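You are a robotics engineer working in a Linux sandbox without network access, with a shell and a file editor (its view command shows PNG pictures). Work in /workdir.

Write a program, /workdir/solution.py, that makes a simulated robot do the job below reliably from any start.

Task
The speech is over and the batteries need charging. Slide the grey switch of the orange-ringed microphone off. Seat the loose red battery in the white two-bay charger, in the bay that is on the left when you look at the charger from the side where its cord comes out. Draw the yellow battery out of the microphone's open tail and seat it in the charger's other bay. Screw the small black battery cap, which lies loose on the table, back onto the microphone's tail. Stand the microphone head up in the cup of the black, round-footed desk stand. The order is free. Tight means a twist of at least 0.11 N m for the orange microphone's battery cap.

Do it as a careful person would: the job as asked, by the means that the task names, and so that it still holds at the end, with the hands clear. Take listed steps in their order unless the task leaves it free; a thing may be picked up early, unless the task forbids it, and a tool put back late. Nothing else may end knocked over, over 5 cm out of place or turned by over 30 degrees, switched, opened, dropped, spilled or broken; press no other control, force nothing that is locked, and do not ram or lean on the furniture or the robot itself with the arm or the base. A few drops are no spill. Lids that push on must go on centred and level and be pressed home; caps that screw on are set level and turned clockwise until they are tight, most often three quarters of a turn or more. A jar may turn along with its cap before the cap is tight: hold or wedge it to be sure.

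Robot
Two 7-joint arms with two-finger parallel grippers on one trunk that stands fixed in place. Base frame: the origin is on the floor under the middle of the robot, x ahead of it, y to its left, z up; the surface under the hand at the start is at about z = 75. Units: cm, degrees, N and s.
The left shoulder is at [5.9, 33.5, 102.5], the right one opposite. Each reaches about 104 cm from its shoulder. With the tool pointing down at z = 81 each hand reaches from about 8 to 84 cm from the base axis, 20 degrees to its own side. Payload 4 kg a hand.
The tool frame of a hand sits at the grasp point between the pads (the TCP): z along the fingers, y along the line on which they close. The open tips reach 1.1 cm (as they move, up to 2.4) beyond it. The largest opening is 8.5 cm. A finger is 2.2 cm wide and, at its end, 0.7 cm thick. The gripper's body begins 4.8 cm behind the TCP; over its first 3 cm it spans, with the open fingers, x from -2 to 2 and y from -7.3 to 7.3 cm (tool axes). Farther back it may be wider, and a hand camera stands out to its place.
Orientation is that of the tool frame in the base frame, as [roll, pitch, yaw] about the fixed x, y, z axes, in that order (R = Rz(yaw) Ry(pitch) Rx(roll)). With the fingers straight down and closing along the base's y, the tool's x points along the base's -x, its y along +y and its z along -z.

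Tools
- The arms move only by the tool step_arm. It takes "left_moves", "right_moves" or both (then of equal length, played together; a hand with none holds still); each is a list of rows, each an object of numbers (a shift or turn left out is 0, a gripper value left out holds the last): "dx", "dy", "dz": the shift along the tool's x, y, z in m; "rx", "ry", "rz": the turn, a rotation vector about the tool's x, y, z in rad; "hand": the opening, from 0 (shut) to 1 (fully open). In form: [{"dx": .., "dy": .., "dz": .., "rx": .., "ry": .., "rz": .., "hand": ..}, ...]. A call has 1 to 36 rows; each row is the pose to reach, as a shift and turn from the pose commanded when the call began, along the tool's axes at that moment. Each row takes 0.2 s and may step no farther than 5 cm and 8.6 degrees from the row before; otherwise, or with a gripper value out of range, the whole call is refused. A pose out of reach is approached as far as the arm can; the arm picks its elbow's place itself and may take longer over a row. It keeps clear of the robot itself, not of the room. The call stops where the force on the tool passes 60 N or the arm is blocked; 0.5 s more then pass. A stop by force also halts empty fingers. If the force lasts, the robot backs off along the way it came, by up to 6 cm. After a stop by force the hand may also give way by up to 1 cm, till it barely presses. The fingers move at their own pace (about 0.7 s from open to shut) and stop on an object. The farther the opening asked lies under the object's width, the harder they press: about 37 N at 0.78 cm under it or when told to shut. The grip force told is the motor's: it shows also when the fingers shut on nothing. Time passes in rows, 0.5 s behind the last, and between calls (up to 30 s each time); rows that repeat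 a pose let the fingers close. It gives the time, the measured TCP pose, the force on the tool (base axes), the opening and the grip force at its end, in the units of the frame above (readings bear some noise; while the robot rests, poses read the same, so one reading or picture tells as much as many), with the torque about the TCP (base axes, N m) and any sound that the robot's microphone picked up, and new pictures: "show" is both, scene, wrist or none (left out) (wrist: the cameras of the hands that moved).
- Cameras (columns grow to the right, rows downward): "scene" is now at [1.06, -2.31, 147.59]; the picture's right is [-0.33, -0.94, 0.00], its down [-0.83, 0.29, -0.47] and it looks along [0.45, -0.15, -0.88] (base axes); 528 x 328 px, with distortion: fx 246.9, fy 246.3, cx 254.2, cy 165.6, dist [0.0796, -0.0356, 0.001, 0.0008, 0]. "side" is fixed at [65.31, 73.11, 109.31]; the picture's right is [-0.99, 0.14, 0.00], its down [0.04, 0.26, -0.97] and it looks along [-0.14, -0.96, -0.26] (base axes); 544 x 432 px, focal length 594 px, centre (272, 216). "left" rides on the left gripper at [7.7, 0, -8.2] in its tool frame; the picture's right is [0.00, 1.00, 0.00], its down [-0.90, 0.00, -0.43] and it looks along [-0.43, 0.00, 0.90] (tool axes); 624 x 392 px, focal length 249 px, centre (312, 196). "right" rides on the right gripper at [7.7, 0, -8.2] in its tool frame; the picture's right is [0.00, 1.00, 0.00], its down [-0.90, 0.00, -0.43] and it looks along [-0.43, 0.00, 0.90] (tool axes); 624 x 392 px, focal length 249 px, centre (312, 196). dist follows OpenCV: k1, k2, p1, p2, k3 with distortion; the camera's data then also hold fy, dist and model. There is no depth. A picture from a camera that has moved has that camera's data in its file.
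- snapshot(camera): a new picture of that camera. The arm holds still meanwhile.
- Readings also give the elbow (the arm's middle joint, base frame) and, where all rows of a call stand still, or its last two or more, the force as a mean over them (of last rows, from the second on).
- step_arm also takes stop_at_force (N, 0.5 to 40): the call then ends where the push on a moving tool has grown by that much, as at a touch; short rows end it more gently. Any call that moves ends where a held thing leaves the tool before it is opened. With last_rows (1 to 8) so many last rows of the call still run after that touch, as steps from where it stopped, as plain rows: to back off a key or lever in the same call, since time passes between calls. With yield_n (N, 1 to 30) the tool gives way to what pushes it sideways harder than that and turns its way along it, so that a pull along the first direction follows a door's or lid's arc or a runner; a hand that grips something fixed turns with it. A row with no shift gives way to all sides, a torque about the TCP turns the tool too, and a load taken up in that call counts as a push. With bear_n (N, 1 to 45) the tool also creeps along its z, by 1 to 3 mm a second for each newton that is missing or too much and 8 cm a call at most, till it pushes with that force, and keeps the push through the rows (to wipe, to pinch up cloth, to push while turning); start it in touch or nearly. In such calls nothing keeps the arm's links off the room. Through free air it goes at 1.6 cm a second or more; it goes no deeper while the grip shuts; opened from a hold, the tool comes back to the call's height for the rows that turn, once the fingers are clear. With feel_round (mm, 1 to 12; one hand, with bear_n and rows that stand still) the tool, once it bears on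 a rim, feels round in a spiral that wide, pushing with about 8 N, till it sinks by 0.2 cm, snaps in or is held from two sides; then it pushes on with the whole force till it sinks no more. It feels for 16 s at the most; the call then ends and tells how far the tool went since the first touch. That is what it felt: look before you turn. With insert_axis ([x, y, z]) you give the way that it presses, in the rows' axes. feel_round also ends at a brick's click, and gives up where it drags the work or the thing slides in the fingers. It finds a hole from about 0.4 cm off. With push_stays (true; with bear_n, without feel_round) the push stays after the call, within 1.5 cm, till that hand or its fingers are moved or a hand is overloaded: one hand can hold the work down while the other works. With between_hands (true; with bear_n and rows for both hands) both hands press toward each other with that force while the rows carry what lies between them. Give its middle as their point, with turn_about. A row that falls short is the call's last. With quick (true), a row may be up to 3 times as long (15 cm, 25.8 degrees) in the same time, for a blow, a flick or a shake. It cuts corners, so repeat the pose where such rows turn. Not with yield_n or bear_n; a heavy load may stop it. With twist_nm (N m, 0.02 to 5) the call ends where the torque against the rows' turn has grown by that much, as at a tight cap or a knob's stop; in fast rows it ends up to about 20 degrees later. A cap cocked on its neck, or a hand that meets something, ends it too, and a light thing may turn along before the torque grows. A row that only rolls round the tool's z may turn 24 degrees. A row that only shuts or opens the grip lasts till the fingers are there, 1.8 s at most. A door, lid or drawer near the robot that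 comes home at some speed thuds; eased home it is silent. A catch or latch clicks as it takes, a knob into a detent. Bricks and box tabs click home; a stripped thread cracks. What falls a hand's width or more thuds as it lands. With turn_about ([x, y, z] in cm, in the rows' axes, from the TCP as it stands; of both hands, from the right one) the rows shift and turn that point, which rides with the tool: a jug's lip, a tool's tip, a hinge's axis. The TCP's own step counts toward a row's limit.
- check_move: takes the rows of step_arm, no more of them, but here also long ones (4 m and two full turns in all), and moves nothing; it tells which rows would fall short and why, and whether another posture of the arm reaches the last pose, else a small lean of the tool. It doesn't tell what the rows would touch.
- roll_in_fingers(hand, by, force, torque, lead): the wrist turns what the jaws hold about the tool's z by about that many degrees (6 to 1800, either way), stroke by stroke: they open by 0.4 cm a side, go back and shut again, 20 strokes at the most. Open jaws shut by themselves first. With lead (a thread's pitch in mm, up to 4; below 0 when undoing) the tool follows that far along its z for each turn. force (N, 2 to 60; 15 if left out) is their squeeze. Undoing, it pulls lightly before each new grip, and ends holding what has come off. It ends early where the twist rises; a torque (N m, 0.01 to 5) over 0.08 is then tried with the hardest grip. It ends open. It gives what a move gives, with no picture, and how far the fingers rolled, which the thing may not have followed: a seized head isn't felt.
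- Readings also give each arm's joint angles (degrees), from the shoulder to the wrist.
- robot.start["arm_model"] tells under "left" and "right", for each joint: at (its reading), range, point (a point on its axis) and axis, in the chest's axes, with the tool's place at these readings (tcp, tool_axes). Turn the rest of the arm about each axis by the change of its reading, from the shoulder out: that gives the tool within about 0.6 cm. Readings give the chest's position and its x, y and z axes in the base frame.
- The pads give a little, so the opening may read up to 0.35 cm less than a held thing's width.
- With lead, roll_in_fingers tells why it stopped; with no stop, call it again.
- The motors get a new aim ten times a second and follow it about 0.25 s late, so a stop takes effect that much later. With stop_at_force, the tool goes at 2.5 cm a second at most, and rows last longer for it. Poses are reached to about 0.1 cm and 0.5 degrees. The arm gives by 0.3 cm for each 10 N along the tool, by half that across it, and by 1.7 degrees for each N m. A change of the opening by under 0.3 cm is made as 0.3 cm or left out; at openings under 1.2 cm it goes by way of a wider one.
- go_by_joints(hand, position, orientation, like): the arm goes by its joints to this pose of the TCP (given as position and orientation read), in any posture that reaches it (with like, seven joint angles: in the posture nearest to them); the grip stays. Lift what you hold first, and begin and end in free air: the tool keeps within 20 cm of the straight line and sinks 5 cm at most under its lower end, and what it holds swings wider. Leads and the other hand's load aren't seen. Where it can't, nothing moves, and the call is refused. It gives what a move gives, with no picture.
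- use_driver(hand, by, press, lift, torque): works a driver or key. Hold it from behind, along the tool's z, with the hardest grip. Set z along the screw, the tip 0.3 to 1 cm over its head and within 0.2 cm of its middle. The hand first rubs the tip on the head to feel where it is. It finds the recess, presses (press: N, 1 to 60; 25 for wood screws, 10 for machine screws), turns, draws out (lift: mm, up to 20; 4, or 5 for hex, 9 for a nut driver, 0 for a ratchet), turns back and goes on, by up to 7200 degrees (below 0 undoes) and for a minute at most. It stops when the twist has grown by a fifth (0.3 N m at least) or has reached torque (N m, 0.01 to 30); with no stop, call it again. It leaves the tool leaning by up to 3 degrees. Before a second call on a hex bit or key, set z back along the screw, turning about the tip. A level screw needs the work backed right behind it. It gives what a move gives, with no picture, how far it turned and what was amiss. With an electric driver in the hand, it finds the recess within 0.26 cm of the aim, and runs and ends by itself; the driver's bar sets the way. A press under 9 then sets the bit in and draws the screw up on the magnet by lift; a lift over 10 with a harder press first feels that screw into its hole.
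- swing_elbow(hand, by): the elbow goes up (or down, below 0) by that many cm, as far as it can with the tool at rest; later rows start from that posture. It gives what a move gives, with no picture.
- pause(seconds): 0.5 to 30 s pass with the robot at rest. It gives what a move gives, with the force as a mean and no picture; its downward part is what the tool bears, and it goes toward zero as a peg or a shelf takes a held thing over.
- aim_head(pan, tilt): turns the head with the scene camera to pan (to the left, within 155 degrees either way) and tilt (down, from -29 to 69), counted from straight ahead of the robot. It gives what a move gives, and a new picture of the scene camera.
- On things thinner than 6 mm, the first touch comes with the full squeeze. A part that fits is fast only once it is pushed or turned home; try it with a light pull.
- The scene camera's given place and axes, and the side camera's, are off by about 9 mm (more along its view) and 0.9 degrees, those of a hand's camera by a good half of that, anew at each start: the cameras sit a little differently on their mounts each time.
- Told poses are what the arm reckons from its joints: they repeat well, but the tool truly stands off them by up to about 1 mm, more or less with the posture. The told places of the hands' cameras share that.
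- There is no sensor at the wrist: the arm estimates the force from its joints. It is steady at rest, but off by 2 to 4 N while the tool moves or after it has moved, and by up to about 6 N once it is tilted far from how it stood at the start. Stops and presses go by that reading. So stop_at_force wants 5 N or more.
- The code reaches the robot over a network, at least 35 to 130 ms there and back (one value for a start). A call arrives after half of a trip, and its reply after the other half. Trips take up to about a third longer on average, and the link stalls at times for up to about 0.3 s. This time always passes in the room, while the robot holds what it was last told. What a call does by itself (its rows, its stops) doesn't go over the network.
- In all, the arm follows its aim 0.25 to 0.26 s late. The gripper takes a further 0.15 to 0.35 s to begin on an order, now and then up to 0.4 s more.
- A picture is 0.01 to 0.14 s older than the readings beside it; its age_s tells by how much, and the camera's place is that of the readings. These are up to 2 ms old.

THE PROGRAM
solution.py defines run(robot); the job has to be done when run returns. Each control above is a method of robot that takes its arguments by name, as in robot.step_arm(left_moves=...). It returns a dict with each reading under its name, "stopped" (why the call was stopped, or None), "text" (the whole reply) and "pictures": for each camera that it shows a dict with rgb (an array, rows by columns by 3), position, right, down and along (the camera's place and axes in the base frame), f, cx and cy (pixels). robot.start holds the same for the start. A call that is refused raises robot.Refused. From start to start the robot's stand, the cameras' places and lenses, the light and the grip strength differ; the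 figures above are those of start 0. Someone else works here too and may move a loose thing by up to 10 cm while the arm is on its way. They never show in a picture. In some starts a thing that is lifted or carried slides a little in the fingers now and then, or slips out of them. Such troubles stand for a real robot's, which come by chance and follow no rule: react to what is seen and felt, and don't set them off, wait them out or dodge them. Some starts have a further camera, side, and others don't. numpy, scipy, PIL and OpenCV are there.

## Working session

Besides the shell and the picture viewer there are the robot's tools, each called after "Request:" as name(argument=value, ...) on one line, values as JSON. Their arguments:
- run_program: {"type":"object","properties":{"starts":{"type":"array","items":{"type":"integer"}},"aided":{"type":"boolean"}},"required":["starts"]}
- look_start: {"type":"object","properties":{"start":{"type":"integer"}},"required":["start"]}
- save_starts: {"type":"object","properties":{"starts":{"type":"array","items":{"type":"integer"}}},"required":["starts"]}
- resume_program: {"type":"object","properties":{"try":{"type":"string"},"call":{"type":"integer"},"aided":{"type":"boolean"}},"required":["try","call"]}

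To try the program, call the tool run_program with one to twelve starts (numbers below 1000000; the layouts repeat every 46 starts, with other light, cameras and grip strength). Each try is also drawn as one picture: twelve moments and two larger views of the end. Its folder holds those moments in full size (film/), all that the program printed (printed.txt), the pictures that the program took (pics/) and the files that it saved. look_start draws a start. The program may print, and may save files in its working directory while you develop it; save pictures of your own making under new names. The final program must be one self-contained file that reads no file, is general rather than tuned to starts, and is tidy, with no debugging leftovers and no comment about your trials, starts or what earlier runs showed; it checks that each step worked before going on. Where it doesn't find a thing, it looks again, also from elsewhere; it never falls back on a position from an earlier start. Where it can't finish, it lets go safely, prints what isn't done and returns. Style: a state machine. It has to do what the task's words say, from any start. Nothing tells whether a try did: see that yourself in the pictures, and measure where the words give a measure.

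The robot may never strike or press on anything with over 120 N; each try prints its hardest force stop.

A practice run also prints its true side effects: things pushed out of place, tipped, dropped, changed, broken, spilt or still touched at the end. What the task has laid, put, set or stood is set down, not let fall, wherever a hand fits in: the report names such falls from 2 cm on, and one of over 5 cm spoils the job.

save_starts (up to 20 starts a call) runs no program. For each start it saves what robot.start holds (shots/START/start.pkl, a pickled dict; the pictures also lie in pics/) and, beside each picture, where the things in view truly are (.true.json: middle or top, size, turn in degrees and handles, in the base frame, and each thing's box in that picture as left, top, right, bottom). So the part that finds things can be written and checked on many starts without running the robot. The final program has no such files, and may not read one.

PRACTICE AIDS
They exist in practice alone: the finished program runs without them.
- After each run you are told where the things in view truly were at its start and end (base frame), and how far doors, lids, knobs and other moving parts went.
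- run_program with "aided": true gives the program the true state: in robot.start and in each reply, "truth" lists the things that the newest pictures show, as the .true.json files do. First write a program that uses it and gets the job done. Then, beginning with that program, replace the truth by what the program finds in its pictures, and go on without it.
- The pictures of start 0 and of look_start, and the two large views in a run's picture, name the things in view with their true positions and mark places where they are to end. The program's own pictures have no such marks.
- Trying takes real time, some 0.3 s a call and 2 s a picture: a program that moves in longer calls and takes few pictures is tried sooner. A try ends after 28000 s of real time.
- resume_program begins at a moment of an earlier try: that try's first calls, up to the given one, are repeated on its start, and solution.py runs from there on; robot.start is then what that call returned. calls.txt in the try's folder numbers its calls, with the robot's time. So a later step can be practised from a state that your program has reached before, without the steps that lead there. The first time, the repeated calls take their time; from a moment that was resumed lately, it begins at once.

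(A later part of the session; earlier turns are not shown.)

```bash
cd /workdir; ls; ls dev; wc -l dev/*.py
```

```text
dev
out
pics
runs
shots
solution.py
start0
fake.py
lib0.py
m.py
mont.py
off.py
p1_geometry.py
p2_kinematics.py
p3_rig.py
p4_shapes.py
p5_calibration.py
p6_finding.py
survey.py
t_kin.py
xp.py
   25 dev/fake.py
   40 dev/lib0.py
   22 dev/m.py
   10 dev/mont.py
   46 dev/off.py
  124 dev/p1_geometry.py
   71 dev/p2_kinematics.py
  243 dev/p3_rig.py
  194 dev/p4_shapes.py
   84 dev/p5_calibration.py
  156 dev/p6_finding.py
   17 dev/survey.py
   17 dev/t_kin.py
   44 dev/xp.py
 1093 total
```

```bash
cd /workdir/dev; cat p1_geometry.py p2_kinematics.py p3_rig.py
```

```text
from copy import copy
from functools import cached_property
from itertools import combinations, product

import cv2
import numpy as np
from scipy.ndimage import gaussian_filter1d
from scipy.optimize import least_squares
from scipy.spatial.transform import Rotation

X, Y, Z = np.eye(3)


# ---------------------------------------------------------------- geometry (cm, degrees)

def unit(v):
    v = np.asarray(v, float)
    return v / np.maximum(np.linalg.norm(v, axis=-1, keepdims=True), 1e-12)


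def norm(v):
    return float(np.linalg.norm(v))


def flat(v):
    return np.array([v[0], v[1], 0.0])


def at_height(p, z):
    return np.array([p[0], p[1], z], float)


def heading(degrees):
    return np.array([np.cos(np.radians(degrees)), np.sin(np.radians(degrees)), 0.0])


def bearing(v):
    return float(np.degrees(np.arctan2(v[1], v[0])))


def angle_between(a, b):
    return float(np.degrees(np.arccos(np.clip(unit(a) @ unit(b), -1, 1))))


def turn(axis, degrees):
    return Rotation.from_rotvec(unit(axis) * np.radians(degrees)).as_matrix()


def swing(a, b):
    """The smallest rotation that takes direction a to direction b."""
    axis = np.cross(unit(a), unit(b))
    if norm(axis) < 1e-9:
        axis = axes_from(a)[:, 0]
    return turn(axis, angle_between(a, b))


def axes_from(z, x=None):
    """A rotation matrix with the given z axis, and its x axis as near to x as it can be."""
    z = unit(z)
    if x is None:
        x = X if abs(z[0]) < 0.8 else Y
    x = unit(x - z * (x @ z))
    return np.column_stack([x, np.cross(z, x), z])


class Pose:
    """A rigid placement: position p and rotation matrix R."""

    def __init__(self, p, R=None):
        self.p = np.array(p, float)
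        self.R = np.eye(3) if R is None else np.array(R, float)

    x = property(lambda self: self.R[:, 0])
    y = property(lambda self: self.R[:, 1])
    z = property(lambda self: self.R[:, 2])

    def __matmul__(self, other):
        return Pose(self.p + self.R @ other.p, self.R @ other.R)

    def inverse(self):
        return Pose(-self.R.T @ self.p, self.R.T)

    def to_world(self, points):
        return np.asarray(points, float) @ self.R.T + self.p

    def to_local(self, points):
        return (np.asarray(points, float) - self.p) @ self.R

    def shifted(self, by):
        return Pose(self.p + by, self.R)

    def at(self, p):
        return Pose(p, self.R)

    def turned(self, R, about=None):
        about = self.p if about is None else about
        return Pose(about + R @ (self.p - about), R @ self.R)

    def nudged(self, step):
        """Shifted and turned along its own axes by six numbers (cm, radians)."""
        return self @ Pose(step[:3], Rotation.from_rotvec(step[3:]).as_matrix())

    def euler(self):
        """Roll, pitch and yaw."""
        roll, yaw = np.arctan2(self.R[2, 1], self.R[2, 2]), np.arctan2(self.R[1, 0], self.R[0, 0])
        return np.degrees([roll, -np.arcsin(np.clip(self.R[2, 0], -1, 1)), yaw]).tolist()

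    def gap(self, other):
        """Distance and angle to another pose."""
        angle = Rotation.from_matrix(self.R.T @ other.R).magnitude()
        return norm(self.p - other.p), float(np.degrees(angle))


def between(a, b, extra_roll=0.0, step=3.5, angle=7.5):
    """Poses from a (left out) to b: a straight line, a swing of z and a roll about z."""
    tilt = Rotation.from_matrix(swing(a.z, b.z)).as_rotvec()
    rest = (swing(a.z, b.z) @ a.R).T @ b.R
    roll = np.degrees(np.arctan2(rest[1, 0], rest[0, 0])) + extra_roll
    total = abs(roll) + np.degrees(norm(tilt))
    n = int(max(1, np.ceil(norm(b.p - a.p) / step), np.ceil(total / angle)))
    return [Pose(a.p + (b.p - a.p) * f, Rotation.from_rotvec(tilt * f).as_matrix() @ a.R @ turn(Z, roll * f))
            for f in np.arange(1, n + 1) / n]


# ---------------------------------------------------------------- arm kinematics

class Kinematics:
    """Forward and inverse kinematics of one arm, for many postures at once."""

    SEEDS = np.array([[first, 45, third, 85, 0, bend, roll]
                      for first, third in ((-45, -75), (-20, -45), (0, -15), (20, 10), (45, 40))
                      for bend in (55, -50) for roll in (-120, 0, 120)], float)

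    def __init__(self, model, chest):
        self.rest = np.array(model["at"], float)
        self.low, self.high = np.array(model["range"], float).T
        self.points = chest.to_world(model["point"])
        self.axes = unit(np.array(model["axis"]) @ chest.R.T)
        tool_axes = np.array(model["tool_axes"])
        self.tool = chest @ Pose(model["tcp"], axes_from(tool_axes[2], tool_axes[0]))
        self.shoulder = self.points[1]
        self.outward = np.sign(self.shoulder[1])
        self.skews = [np.cross(np.eye(3), axis) for axis in self.axes]

    def forward(self, q):
        """Tool positions and rotations, and the joints' points and axes."""
        R = np.tile(np.eye(3), (len(q), 1, 1))
        t = np.zeros((len(q), 3))
        points, axes = [], []
        for point, axis, K, a in zip(self.points, self.axes, self.skews, np.radians(q - self.rest).T):
            points.append(R @ point + t)
            axes.append(R @ axis)
            R = R @ (np.eye(3) + np.sin(a)[:, None, None] * K + (1 - np.cos(a))[:, None, None] * (K @ K))
            t = points[-1] - R @ point
        return R @ self.tool.p + t, R @ self.tool.R, np.stack(points, 1), np.stack(axes, 1)

    def strain(self, q, elbow):
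        """How awkward postures are: joints near their ends, shoulder or wrist flipped, elbow low or inward."""
        ends = np.exp((self.low + 12 - q) / 12) + np.exp((q - self.high + 12) / 12)
        flipped = np.exp((5 - q[:, 1]) / 10) + np.exp((np.abs(q[:, 4]) - 110) / 15)
        sag = np.exp((self.shoulder[2] + 2 - elbow[:, 2]) / 8)
        tuck = np.exp((-22 - self.outward * (elbow[:, 1] - self.shoulder[1])) / 8)
        return ends.sum(1) + flipped + sag + tuck

    def solve(self, q, pose, rounds):
        """Bring postures to a pose by the least joint motion, as the arm does. Also gives their strain,
        which is infinite where the pose is out of reach."""
        for i in range(rounds + 1):
            p, R, points, axes = self.forward(q)
            miss = np.hstack([(pose.p - p) / 30, Rotation.from_matrix(pose.R @ R.transpose(0, 2, 1)).as_rotvec()])
            if i == rounds:
                return q, np.where(np.linalg.norm(miss, axis=1) < 0.01, self.strain(q, points[:, 3]), np.inf)
            J = np.concatenate([np.cross(axes, p[:, None] - points) / 30, axes], 2)
            step = np.degrees(J @ np.linalg.solve(J.transpose(0, 2, 1) @ J + 1e-3 * np.eye(6), miss[..., None]))[..., 0]
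            step *= 25 / np.maximum(25, np.abs(step).max(1, keepdims=True))
            q = np.clip(q + step, self.low + 1, self.high - 1)

    def follow(self, q, poses):
        """For each posture, the worst strain that it meets in running through closely spaced poses."""
        worst = np.zeros(len(q))
        for pose in poses:
            q, strain = self.solve(q, pose, 3)
            worst = np.maximum(worst, strain)
            if not np.isfinite(worst).any():
                break
        return worst

    def best_posture(self, entry, poses=()):
        """The posture at the entry pose from which the poses are easiest to run through, and that strain."""
        q, strain = self.solve(self.SEEDS, entry, 16)
        q, strain = q[np.isfinite(strain)], strain[np.isfinite(strain)]
        if not len(q):
            return None, np.inf
        strain = np.maximum(strain, self.follow(q, poses))
        return q[np.argmin(strain)], float(strain.min())
# ---------------------------------------------------------------- the robot

class Setback(Exception):
    """A step did not work out. The machine looks at the table again and decides what to do."""


TABLE = 75.0
CROSSING = TABLE + 22
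WRIST_BEHIND, WRIST_REACH = 31.0, 68.0
FULL_OPENING = 8.5
CAMERA_MOUNT = Pose([7.7, 0.0, -8.2], axes_from([-0.4313, 0.0, 0.9022], Y))


def tip_reach(opening):
    """How far the fingertips stand beyond the TCP at an opening; they swing on links 5.7 cm long."""
    return 5.715 * np.sqrt(1 - (opening / 11.43 - 0.103) ** 2) - 3.285


def blur(image, sigma):
    return cv2.GaussianBlur(image, (0, 0), sigma)


def sample(image, pixels, how=cv2.INTER_LINEAR):
    """The image's values at a two-dimensional array of pixel positions; zero outside it."""
    return cv2.remap(image, np.clip(pixels, -99, 9999).astype(np.float32), None, how)


class Picture:
    """A hand camera's picture, with the tool pose that it was taken from."""

    def __init__(self, arm, data):
        self.arm = arm
        self.rgb = np.asarray(data["rgb"])
        self.f, self.centre = data["f"], np.array([data["cx"], data["cy"]]) - 0.5
        self.told, self.opening = arm.told_pose, arm.opening

    tool = property(lambda self: self.told.shifted(self.arm.offset))
    camera = property(lambda self: self.tool @ self.arm.mount)

    @cached_property
    def clear(self):
        """Which pixels the camera's own gripper leaves free."""
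        inner, tip = self.opening / 2, tip_reach(self.opening)
        pad = [(x, y, z) for x in (-1.2, 1.2) for y, z in ((inner, tip), (inner + 0.9, tip), (inner, tip - 4.5),
                                                         (inner + 1.9, tip - 4.5))]
        links = [(x, y, z) for x in (-2, 2) for y, z in ((inner, tip - 4.3), (inner + 2.4, tip - 4.7),
                                                        (0.6, -6.5), (5.8 + inner / 4, -6.5))]
        palm = [(x, y, z) for x in (-2, 2) for y in (0, 4) for z in (-4.8, -7)]
        mask = np.full(self.rgb.shape[:2], 1, np.uint8)
        for part, side in product((pad, links, palm), (1, -1)):
            corners = self.project(self.tool.to_world(np.array(part) * [1, side, 1]))
            cv2.fillConvexPoly(mask, cv2.convexHull(np.rint(corners).astype(np.int32)), 0)
        return cv2.erode(mask, np.ones((5, 5), np.uint8), borderValue=0) > 0

    @cached_property
    def tones(self):
        """The colours, relative to the picture's usual brightness."""
        return self.rgb.astype(np.float32) / float(np.clip(np.median(self.rgb[self.clear]), 40, 105))

    @cached_property
    def edges(self):
        """Sharp edges in brightness or colour, as vectors up to 1 long at twice the angle of their normal."""
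        rgb = self.rgb.astype(np.float32)
        grey = rgb.mean(2)
        level = blur(grey, 5) + 25
        power, field = 0, 0
        for channel in (blur(grey, 0.7), blur(rgb[..., 0] - rgb[..., 2], 1.1), blur(rgb[..., 0] - rgb[..., 1], 1.1)):
            gx, gy = cv2.Scharr(channel, -1, 1, 0) / level, cv2.Scharr(channel, -1, 0, 1) / level
            usual = np.median((gx * gx + gy * gy)[self.clear]) + 1e-3
            power = power + (gx * gx + gy * gy) / usual
            field = field + np.dstack([gx * gx - gy * gy, 2 * gx * gy]) / usual
        field = field / (cv2.dilate(power, np.ones((5, 5), np.uint8)) + 16)[..., None]
        return (field - 0.7 * blur(field, 4)) * self.clear[..., None]

    def sees(self, points):
        return sample(self.clear.astype(np.uint8), self.project(points)[None], cv2.INTER_NEAREST)[0] > 0

    def colours(self, points):
        """The tones at those of the points that are in view."""
        return sample(self.tones, self.project(points)[None])[0][self.sees(points)]

    def project(self, points):
        local = self.camera.to_local(points)
        return local[..., :2] / np.maximum(local[..., 2:], 0.1) * self.f + self.centre

    def rays(self, pixels):
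        slopes = (np.asarray(pixels, float) - self.centre) / self.f
        return unit(np.concatenate([slopes, np.ones_like(slopes[..., :1])], -1) @ self.camera.R.T)

    def on_level(self, pixels, z):
        """Where the rays through pixels meet the level plane at height z."""
        rays, origin = self.rays(pixels), self.camera.p
        return origin + rays * (z - origin[2]) / np.minimum(rays[..., 2:], -1e-3)


class Arm:
    """One arm with its gripper and camera."""

    def __init__(self, rig, name):
        self.rig, self.name = rig, name
        readings = rig.readings
        chest = Pose(readings["chest position"], np.array(readings["chest axes"]).T)
        self.kinematics = Kinematics(readings["arm_model"][name], chest)
        camera = readings["pictures"][name]
        told = Pose(camera["position"], axes_from(camera["along"], np.array(camera["right"])))
        self.mount = self.told_mount = self.told_pose.inverse() @ told
        self.offset = np.zeros(3)
        self.aim = self.pose

    def read(self, key):
        return self.rig.readings[f"{self.name}_{key}"]

    @property
    def told_pose(self):
        return Pose(self.read("position"), Rotation.from_euler("xyz", self.read("orientation"), True).as_matrix())

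    pose = property(lambda self: self.told_pose.shifted(self.offset))
    opening = property(lambda self: float(self.read("grip_width")))
    joints = property(lambda self: np.array(self.read("joint angles"), float))
    force = property(lambda self: np.array(self.read("wrist_force"), float))

    def rows(self, poses, opening=None):
        here, rows = self.aim.inverse(), []
        for pose in poses:
            step = here @ pose
            values = [*step.p / 100, *Rotation.from_matrix(step.R).as_rotvec()]
            rows.append(dict(zip(("dx", "dy", "dz", "rx", "ry", "rz"), map(float, values))))
            if opening is not None:
                rows[-1]["hand"] = float(np.clip(opening / FULL_OPENING, 0, 1))
        return {f"{self.name}_moves": rows}

    def run(self, poses, opening=None, **options):
        """Play poses as rows. Gives the reason why they were stopped, or None."""
        for i in range(0, len(poses), 22):
            part = poses[i:i + 22]
            stopped = self.rig.call("step_arm", **self.rows(part, opening), **options)["stopped"]
            if stopped:
                self.aim = self.pose
                return stopped
            self.aim = part[-1]
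        return None

    def path(self, targets, extra_roll=0.0, step=3.5, angle=7.5, start=None):
        """Poses along straight lines through the targets; the extra roll goes into the leg that turns most."""
        legs = list(zip([start or self.aim] + targets[:-1], targets))
        longest = int(np.argmax([a.gap(b)[1] for a, b in legs]))
        return [pose for i, (a, b) in enumerate(legs) for pose in between(a, b, extra_roll * (i == longest), step, angle)]

    def allows(self, poses):
        """Whether the arm can play these poses from where it stands."""
        stride = max(3, -(-len(poses) // 36))
        try:
            reply = self.rig.call("check_move", **self.rows(poses[::-1][::stride][::-1]))
        except Setback:
            return False
        return "fall short" not in reply["text"]

    def play(self, poses, opening=None):
        """Play poses in free air and make sure that the last one is reached."""
        stopped = self.run(poses, opening)
        distance, angle = self.pose.gap(poses[-1])
        if distance > 0.15 or angle > 0.7:
            self.aim = self.pose
            if not stopped and distance < 1.5 and angle < 6:
                stopped = self.run(between(self.aim, poses[-1], step=0.5, angle=2))
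                distance, angle = self.pose.gap(poses[-1])
        if stopped or distance > 0.5 or angle > 2:
            self.aim = self.pose
            raise Setback(f"the {self.name} arm did not get to its pose ({stopped or 'out of reach'})")

    def move(self, *targets, opening=None, step=3.5, angle=7.5):
        self.play(self.path(list(targets), step=step, angle=angle), opening)

    def overhead(self, pose):
        """The pose raised to the height for crossing the table, and drawn in if that is too far to reach."""
        raised = pose.at(at_height(pose.p, max(pose.p[2], CROSSING)))
        wrist = raised.p - WRIST_BEHIND * raised.z - self.kinematics.shoulder
        room = np.sqrt(max(WRIST_REACH ** 2 - wrist[2] ** 2, 0.0))
        return raised.shifted(-unit(flat(wrist)) * max(norm(flat(wrist)) - room, 0.0))

    def cross(self, pose, posture):
        """Rise, and go to a high pose in the given posture; along a straight line if the robot refuses that."""
        if self.aim.p[2] < CROSSING - 5:
            self.move(self.overhead(self.aim))
        try:
            reply = self.rig.call("go_by_joints", hand=self.name, position=(pose.p - self.offset).tolist(),
                                  orientation=pose.euler(), like=posture.tolist())
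        except Setback:
            ways = [self.path([pose], roll) for roll in (0, -360, 360)]
            self.play(min(ways, key=lambda way: self.kinematics.follow(self.joints[None], way)[0]))
        else:
            self.aim = pose if self.pose.gap(pose)[0] < 0.3 else self.pose
            if reply["stopped"]:
                raise Setback(f"the {self.name} arm was stopped on its way ({reply['stopped']})")

    def travel(self, plans, costs=None, opening=None):
        """Of several plans (lists of poses) choose the easiest, and go to its first pose from above, in a
        posture that suits all of it. Gives the number of the plan."""
        ways = []
        for i, plan in enumerate(plans):
            entry = self.overhead(plan[0])
            posture, strain = self.kinematics.best_posture(entry, self.path(plan, step=8, angle=15, start=entry))
            if np.isfinite(strain):
                ways.append((strain + (costs[i] if costs else 0), i, entry, posture))
        for _, i, entry, posture in sorted(ways, key=lambda way: way[:2])[:4]:
            self.cross(entry, posture)
            if plans[i][-1].gap(self.aim)[0] < 0.1 and len(plans[i]) == 1 and opening is None:
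                return i
            if self.allows(self.path(plans[i])):
                self.move(plans[i][0], opening=opening)
                return i
        raise Setback(f"the {self.name} arm finds no way to its work")

    def feel(self, target, force, step=0.25):
        """Go slowly toward a pose. Gives True if a touch ended the move."""
        return self.run(between(self.aim, target, step=step), stop_at_force=force) is not None

    def grip(self, opening):
        self.run([self.aim], opening)
        return self.opening

    def picture(self):
        reply = self.rig.call("snapshot", camera=self.name)
        return Picture(self, reply["pictures"][self.name])


class Rig:
    """The robot's controls and its newest readings."""

    def __init__(self, robot):
        self.robot = robot
        self.readings = dict(robot.start)
        self.left, self.right = Arm(self, "left"), Arm(self, "right")

    def call(self, control, **arguments):
        try:
            reply = getattr(self.robot, control)(**arguments)
        except self.robot.Refused as refusal:
            raise Setback(f"{control} was refused: {refusal}") from None
        self.readings.update(reply)
        return reply
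```

```bash
cd /workdir/dev; cat p4_shapes.py p5_calibration.py
```

```text
# ---------------------------------------------------------------- shapes, and fitting them to pictures

def circle(centre, radius, spacing, R=np.eye(3)):
    """Points and tangents of a circle about the z axis of R."""
    angles = np.linspace(0, 2 * np.pi, max(8, int(2 * np.pi * radius / spacing)), endpoint=False)
    spokes = np.column_stack([np.cos(angles), np.sin(angles), 0 * angles]) @ R.T
    return centre + radius * spokes, np.cross(R[:, 2], spokes)


def line(a, b, spacing):
    """Points and tangents of a straight edge."""
    a, b = np.array(a, float), np.array(b, float)
    n = max(1, round(norm(b - a) / spacing))
    return a + np.outer((np.arange(n) + 0.5) / n, b - a), np.tile(unit(b - a), (n, 1))


class Shape:
    """A solid that can tell which of its edges are seen from where."""

    def outline(self, eye, spacing):
        points, tangents = map(np.vstack, zip(*self.edges(eye, spacing)))
        on_the_way = points[:, None] + unit(eye - points)[:, None] * np.geomspace(0.15, 14, 14)[:, None]
        seen = ~self.contains(on_the_way).any(1)
        return points[seen], tangents[seen]


class Turned(Shape):
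    """A solid of revolution about z: the corners (z, radius) of its profile, rings marked on it, maybe a ball."""

    def __init__(self, profile, rings=(), ball=None):
        self.profile, self.ball = np.array(profile, float), ball
        self.rings = list(profile) + list(rings)

    def radius(self, z):
        return np.interp(z, *self.profile.T, left=0, right=0)

    def contains(self, points):
        inside = np.hypot(points[..., 0], points[..., 1]) < self.radius(points[..., 2]) - 0.03
        if self.ball:
            inside |= np.linalg.norm(points - self.ball[0] * Z, axis=-1) < self.ball[1] - 0.03
        return inside

    def facing(self, eye, low, high):
        """Points on the side that faces the eye, between two heights."""
        spokes = [heading(bearing(eye) + a) for a in (-40, -20, 20, 40)]
        return np.array([z * Z + spoke * self.radius(z) for z in np.linspace(low, high, 5) for spoke in spokes])

    def edges(self, eye, spacing):
        for z, radius in self.rings:
            yield circle(z * Z, radius, spacing)
        for (z0, r0), (z1, r1) in zip(self.profile, self.profile[1:]):
            if z1 - z0 > 0.5:
                cosine = (r0 + (r1 - r0) / (z1 - z0) * (eye[2] - z0)) / max(norm(eye[:2]), 1e-6)
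                for side in (1, -1) if abs(cosine) < 0.9 else ():
                    spoke = heading(bearing(eye) + side * np.degrees(np.arccos(cosine)))
                    yield line(z0 * Z + r0 * spoke, z1 * Z + r1 * spoke, spacing)
        if self.ball:
            centre, radius = self.ball[0] * Z, self.ball[1]
            sine = min(radius / norm(eye - centre), 0.99)
            yield circle(centre + unit(eye - centre) * radius * sine, radius * np.sqrt(1 - sine ** 2), spacing,
                         axes_from(eye - centre))


class Charger(Shape):
    """Origin on the table, x toward the cord."""

    HALF, TOP = np.array([5.0, 5.5]), 1.8
    PLUS_MARKS = np.array([[3.63, 2.7, TOP], [3.63, -2.7, TOP]])

    def contains(self, points):
        return (np.abs(points[..., :2]) < self.HALF - 0.1).all(-1) & (points[..., 2] < self.TOP - 0.05)

    def edges(self, eye, spacing):
        for z, inset in ((0.05, 0.0), (self.TOP, 0.07)):
            x, y = self.HALF - inset
            for side in (1, -1):
                yield line((side * x, 0.6 - y, z), (side * x, y - 0.6, z), spacing)
                yield line((0.6 - x, side * y, z), (x - 0.6, side * y, z), spacing)
        for y in (-3.7, -1.7, 1.7, 3.7):
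            yield circle(np.array([4.3, y, self.TOP + 0.03]), 0.24, spacing)


class Fingers(Shape):
    """The two finger pads at an opening, in tool axes."""

    def __init__(self, opening):
        self.inner, self.tip = opening / 2, tip_reach(opening)

    def contains(self, points):
        return np.zeros(points.shape[:-1], bool)

    def edges(self, eye, spacing):
        tip, root = self.tip, self.tip - 3.7
        for pad, near, far in np.outer((1, -1), self.inner + np.array([0, 0.15, 0.68])):
            for x, y in ((-1.05, pad), (1.1, near), (1.1, far)):
                yield line((x, y, root + 0.1), (x, y, tip - 0.1), spacing)
            yield line((-1, pad, tip), (1, pad, tip), spacing)
            for z in (tip, root):
                yield line((1.1, near, z), (1.1, far, z), spacing / 2)


CELL = Turned([(-2.4, 0.71), (2.33, 0.71)], rings=[(1.2, 0.71)])
CAP = Turned([(-1.72, 1.63), (1.8, 1.63)])
MICROPHONE = Turned([(0, 1.18), (1.05, 1.18), (1.06, 1.63), (15.1, 1.87), (15.9, 1.89)], ball=(18.0, 2.53))
STAND = Turned([(0, 6.2), (0.76, 6.15), (1.85, 2.36), (9.47, 2.36)], rings=[(9.47, 1.94)])
CHARGER = Charger()


def trace(shape, pose, picture, density=3.0):
    """The shape's visible edges: points in space, and their normals in the picture."""
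    eye = pose.to_local(picture.camera.p)
    points, tangents = shape.outline(eye, density * norm(eye) / picture.f)
    points = pose.to_world(points)
    along = unit(picture.project(points + 0.01 * tangents @ pose.R.T) - picture.project(points))
    return points, along[:, ::-1] * [1, -1]


def agreement(field, pixels, normals, how=cv2.INTER_LINEAR):
    """How well edges at pixels (one row for each normal) lie across their normals."""
    doubled = np.column_stack([normals[:, 0] ** 2 - normals[:, 1] ** 2, 2 * normals[:, 0] * normals[:, 1]])
    return (sample(field, pixels, how) * doubled[:, None]).sum(-1)


def slides(reach, *directions):
    return [[*reach * unit(direction), 0, 0, 0] for direction in directions]


def pivots(degrees, *axes):
    return [[0, 0, 0, *np.radians(degrees) * unit(axis)] for axis in axes]


def fit(shape, pose, pictures, freedoms):
    """Move a shape so that its outline lies on the pictures' edges. The freedoms (slides, and pivots about its
    origin) say how far it may go. Gives the pose and how well it agrees with the pictures (0 to about 0.7)."""
    random = np.random.default_rng(0)
    freedoms, quality = np.array(freedoms, float), 0.0
    for count in (2500, 400):
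        slopes, profiles, traced = [], [], []
        for picture in pictures:
            points, normals = trace(shape, pose, picture)
            seen = picture.sees(points)
            if seen.sum() > 8:
                points, normals = points[seen], normals[seen]
                pixels = picture.project(points)
                motions = freedoms[:, None, :3] + np.cross(freedoms[:, None, 3:], points - pose.p)
                slopes.append(((picture.project(points + 0.01 * motions) - pixels) * normals).sum(-1) / 0.01)
                traced.append((picture, pixels, normals))
        if not traced:
            return pose, 0.0
        slopes = np.hstack(slopes)
        reach = int(min(np.abs(slopes).sum(0).max(), 60)) + 4
        offsets = np.arange(-4 * reach, 4 * reach + 1) / 4
        for picture, pixels, normals in traced:
            across = pixels[:, None] + offsets[:, None] * normals[:, None]
            profiles.append(agreement(picture.edges, across, normals, cv2.INTER_CUBIC))
        profiles = np.vstack(profiles).astype(np.float32)
        pixel = 1 / np.maximum(np.sqrt((slopes ** 2).mean(1)), 1)
        rows = np.arange(len(profiles))
        trials = random.uniform(-1, 1, (count, len(freedoms)))
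        for spread in (2.0, 1.4, 1.0, 0.7, 0.5, 0.35, 0.25, 0.15):
            smooth = gaussian_filter1d(profiles, 3 * spread, axis=1)
            columns = np.clip(np.rint(4 * (trials @ slopes + reach)).astype(int), 0, 8 * reach)
            scores = smooth[rows, columns].mean(1) - 0.002 * (trials ** 2).sum(1)
            best = trials[np.argsort(-scores)[:int(8 + 20 * spread)]]
            trials = np.repeat(best, 8, 0)
            trials = np.vstack([best, trials + random.normal(size=trials.shape) * pixel * 0.7 * spread])
        step = best[:4].mean(0) @ freedoms
        pose = pose.turned(Rotation.from_rotvec(step[3:]).as_matrix()).shifted(step[:3])
        freedoms, quality = freedoms * np.minimum(2.5 * pixel, 1)[:, None], float(scores.max()) * min(1, len(rows) / 40)
    return pose, quality


def scan(shape, pose, pictures, grid):
    """A map of how well the pictures agree with the shape when it is shifted to each point of a grid."""
    total, count = np.zeros((2, *grid.xy.shape[:2]))
    places, tile = grid.points(pose.p[2]), int(7 / grid.step)
    for picture in pictures:
        field, clear = blur(picture.edges, 1.4), picture.clear.astype(np.uint8)
        for i, j in product(*[range(0, size, tile) for size in total.shape]):
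            block = places[i:i + tile, j:j + tile]
            shifts = block.reshape(-1, 3) - block.mean((0, 1))
            if picture.sees(block.reshape(-1, 3)).any():
                points, normals = trace(shape, pose.at(block.mean((0, 1))), picture, density=4.5)
                pixels = picture.project(points[:, None] + shifts)
                total[i:i + tile, j:j + tile] += agreement(field, pixels, normals).mean(0).reshape(block.shape[:2])
                count[i:i + tile, j:j + tile] += sample(clear, pixels, cv2.INTER_NEAREST).mean(0).reshape(block.shape[:2])
    return total / (count + 0.7)


def peaks(image, grid, number, apart=2.0):
    """The places of a map's highest peaks."""
    size = 2 * int(apart / grid.step) + 1
    tops = np.argwhere((image == cv2.dilate(image, np.ones((size, size), np.uint8))) & (image > 0))
    return [grid.xy[i, j] for i, j in tops[np.argsort(-image[tuple(tops.T)])[:number]]]
# ---------------------------------------------------------------- finding the cameras' true places

class TableGrid:
    """A raster of points over the part of the table that the hands can work on."""

    def __init__(self, step, low=(20, -50), high=(100, 50)):
        self.step, self.low = step, np.array(low, float)
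        self.xy = np.stack(np.meshgrid(*[np.arange(a, b, step) for a, b in zip(low, high)], indexing="ij"), -1)

    def points(self, z):
        return np.concatenate([self.xy, np.full_like(self.xy[..., :1], z)], -1)

    def view(self, picture, image, z=TABLE):
        """An image of a picture as seen from straight above on a level plane, and where that is valid."""
        pixels = picture.project(self.points(z)).astype(np.float32)
        clear = cv2.remap(picture.clear.astype(np.uint8), pixels, None, cv2.INTER_NEAREST) > 0
        return cv2.remap(image, pixels, None, cv2.INTER_LINEAR, borderMode=cv2.BORDER_REPLICATE), clear

    def index(self, points):
        cells = np.rint((np.asarray(points)[..., :2] - self.low) / self.step).astype(int)
        return tuple(np.moveaxis(np.clip(cells, 0, np.array(self.xy.shape[:2]) - 1), -1, 0))


def table_pattern(picture, grid):
    """The fine pattern of the table top at even contrast, and where it is seen."""
    grey, clear = grid.view(picture, np.log(picture.rgb.astype(np.float32).mean(2) + 10))
    pattern = blur(grey, 1.0) - blur(grey, 3.5)
    pattern /= np.sqrt(blur(pattern ** 2, 4) + 0.004 ** 2)
    steep = unit(picture.camera.p - grid.points(TABLE))[..., 2] > 0.6
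    return pattern, clear & steep


def match_patterns(first, second, reach, half=16):
    """Pairs of raster positions at which two table patterns show the same spot."""
    (a, a_seen), (b, b_seen) = first, second
    both = cv2.erode((a_seen & b_seen).astype(np.uint8), np.ones((2 * half + 1,) * 2, np.uint8), borderValue=0)
    edge, pairs = half + reach, []
    for i, j in np.argwhere(both[edge:-edge:half, edge:-edge:half]) * half + edge:
        score = cv2.matchTemplate(b[i - edge:i + edge + 1, j - edge:j + edge + 1],
                                  a[i - half:i + half + 1, j - half:j + half + 1], cv2.TM_CCOEFF_NORMED)
        u, v = np.unravel_index(np.argmax(score), score.shape)
        if score[u, v] > 0.6 and 0 < u < 2 * reach and 0 < v < 2 * reach:
            peak = [0.5 * (low - high) / (low - 2 * middle + high - 1e-9)
                    for low, middle, high in (score[u - 1:u + 2, v], score[u, v - 1:v + 2])]
            pairs.append([(i, j), (i + u - reach + peak[0], j + v - reach + peak[1])])
    return np.array(pairs, float).reshape(-1, 2, 2)


def find_fingers(pictures):
    """Where one camera sees the tool's origin, in its own axes, and how surely."""
    blend = copy(pictures[0])
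    blend.rgb, blend.clear = np.mean([picture.rgb for picture in pictures], 0), np.ones_like(blend.clear)
    tool, quality = fit(Fingers(blend.opening), blend.tool, [blend], slides(0.4, *blend.tool.R.T))
    return blend.camera.to_local(tool.p), quality


def calibrate(pictures):
    """Correct the hand cameras' mounts and the arms' told places, so that all pictures agree about the pattern
    on the table top and show the fingers where they are. Gives the disagreement that remains."""
    grid = TableGrid(0.14)
    arms = list(dict.fromkeys(picture.arm for picture in pictures))
    spread = np.tile([0.5] * 3 + [0.01] * 3 + [0.07] * 3, len(arms))
    shifts, fingers = np.zeros_like(spread), {}
    for reach, tolerance in ((20, 0.3), (5, 0.08), (4, 0.08)):
        patterns = [table_pattern(picture, grid) for picture in pictures]
        matches = []
        for (a, first), (b, second) in combinations(zip(pictures, patterns), 2):
            spots = grid.low + grid.step * match_patterns(first, second, reach)
            spots = np.concatenate([spots, np.full((len(spots), 2, 1), TABLE)], 2)
            matches.append((a, a.project(spots[:, 0]), b, b.project(spots[:, 1])))

        def disagreement(shifts):
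            for arm, shift in zip(arms, shifts.reshape(-1, 9)):
                arm.mount, arm.offset = arm.told_mount.nudged(shift[:6]), shift[6:]
            apart = np.concatenate([(a.on_level(u, TABLE) - b.on_level(v, TABLE))[:, :2].ravel() for a, u, b, v in matches])
            beside = [10 * (arm.mount.to_world(seen)) for arm, (seen, quality) in fingers.items() if quality > 0.3]
            softened = np.sign(apart) * tolerance * np.sqrt(np.log1p((apart / tolerance) ** 2))
            return np.concatenate([softened, 0.2 * shifts / spread, *beside])

        shifts = least_squares(disagreement, shifts, x_scale=spread, ftol=1e-5).x
        left_over = disagreement(shifts)
        if reach == 5:
            fingers = {arm: find_fingers([picture for picture in pictures if picture.arm is arm]) for arm in arms}
    return float(np.median(np.abs(left_over))) if len(left_over) > 200 else np.inf
```

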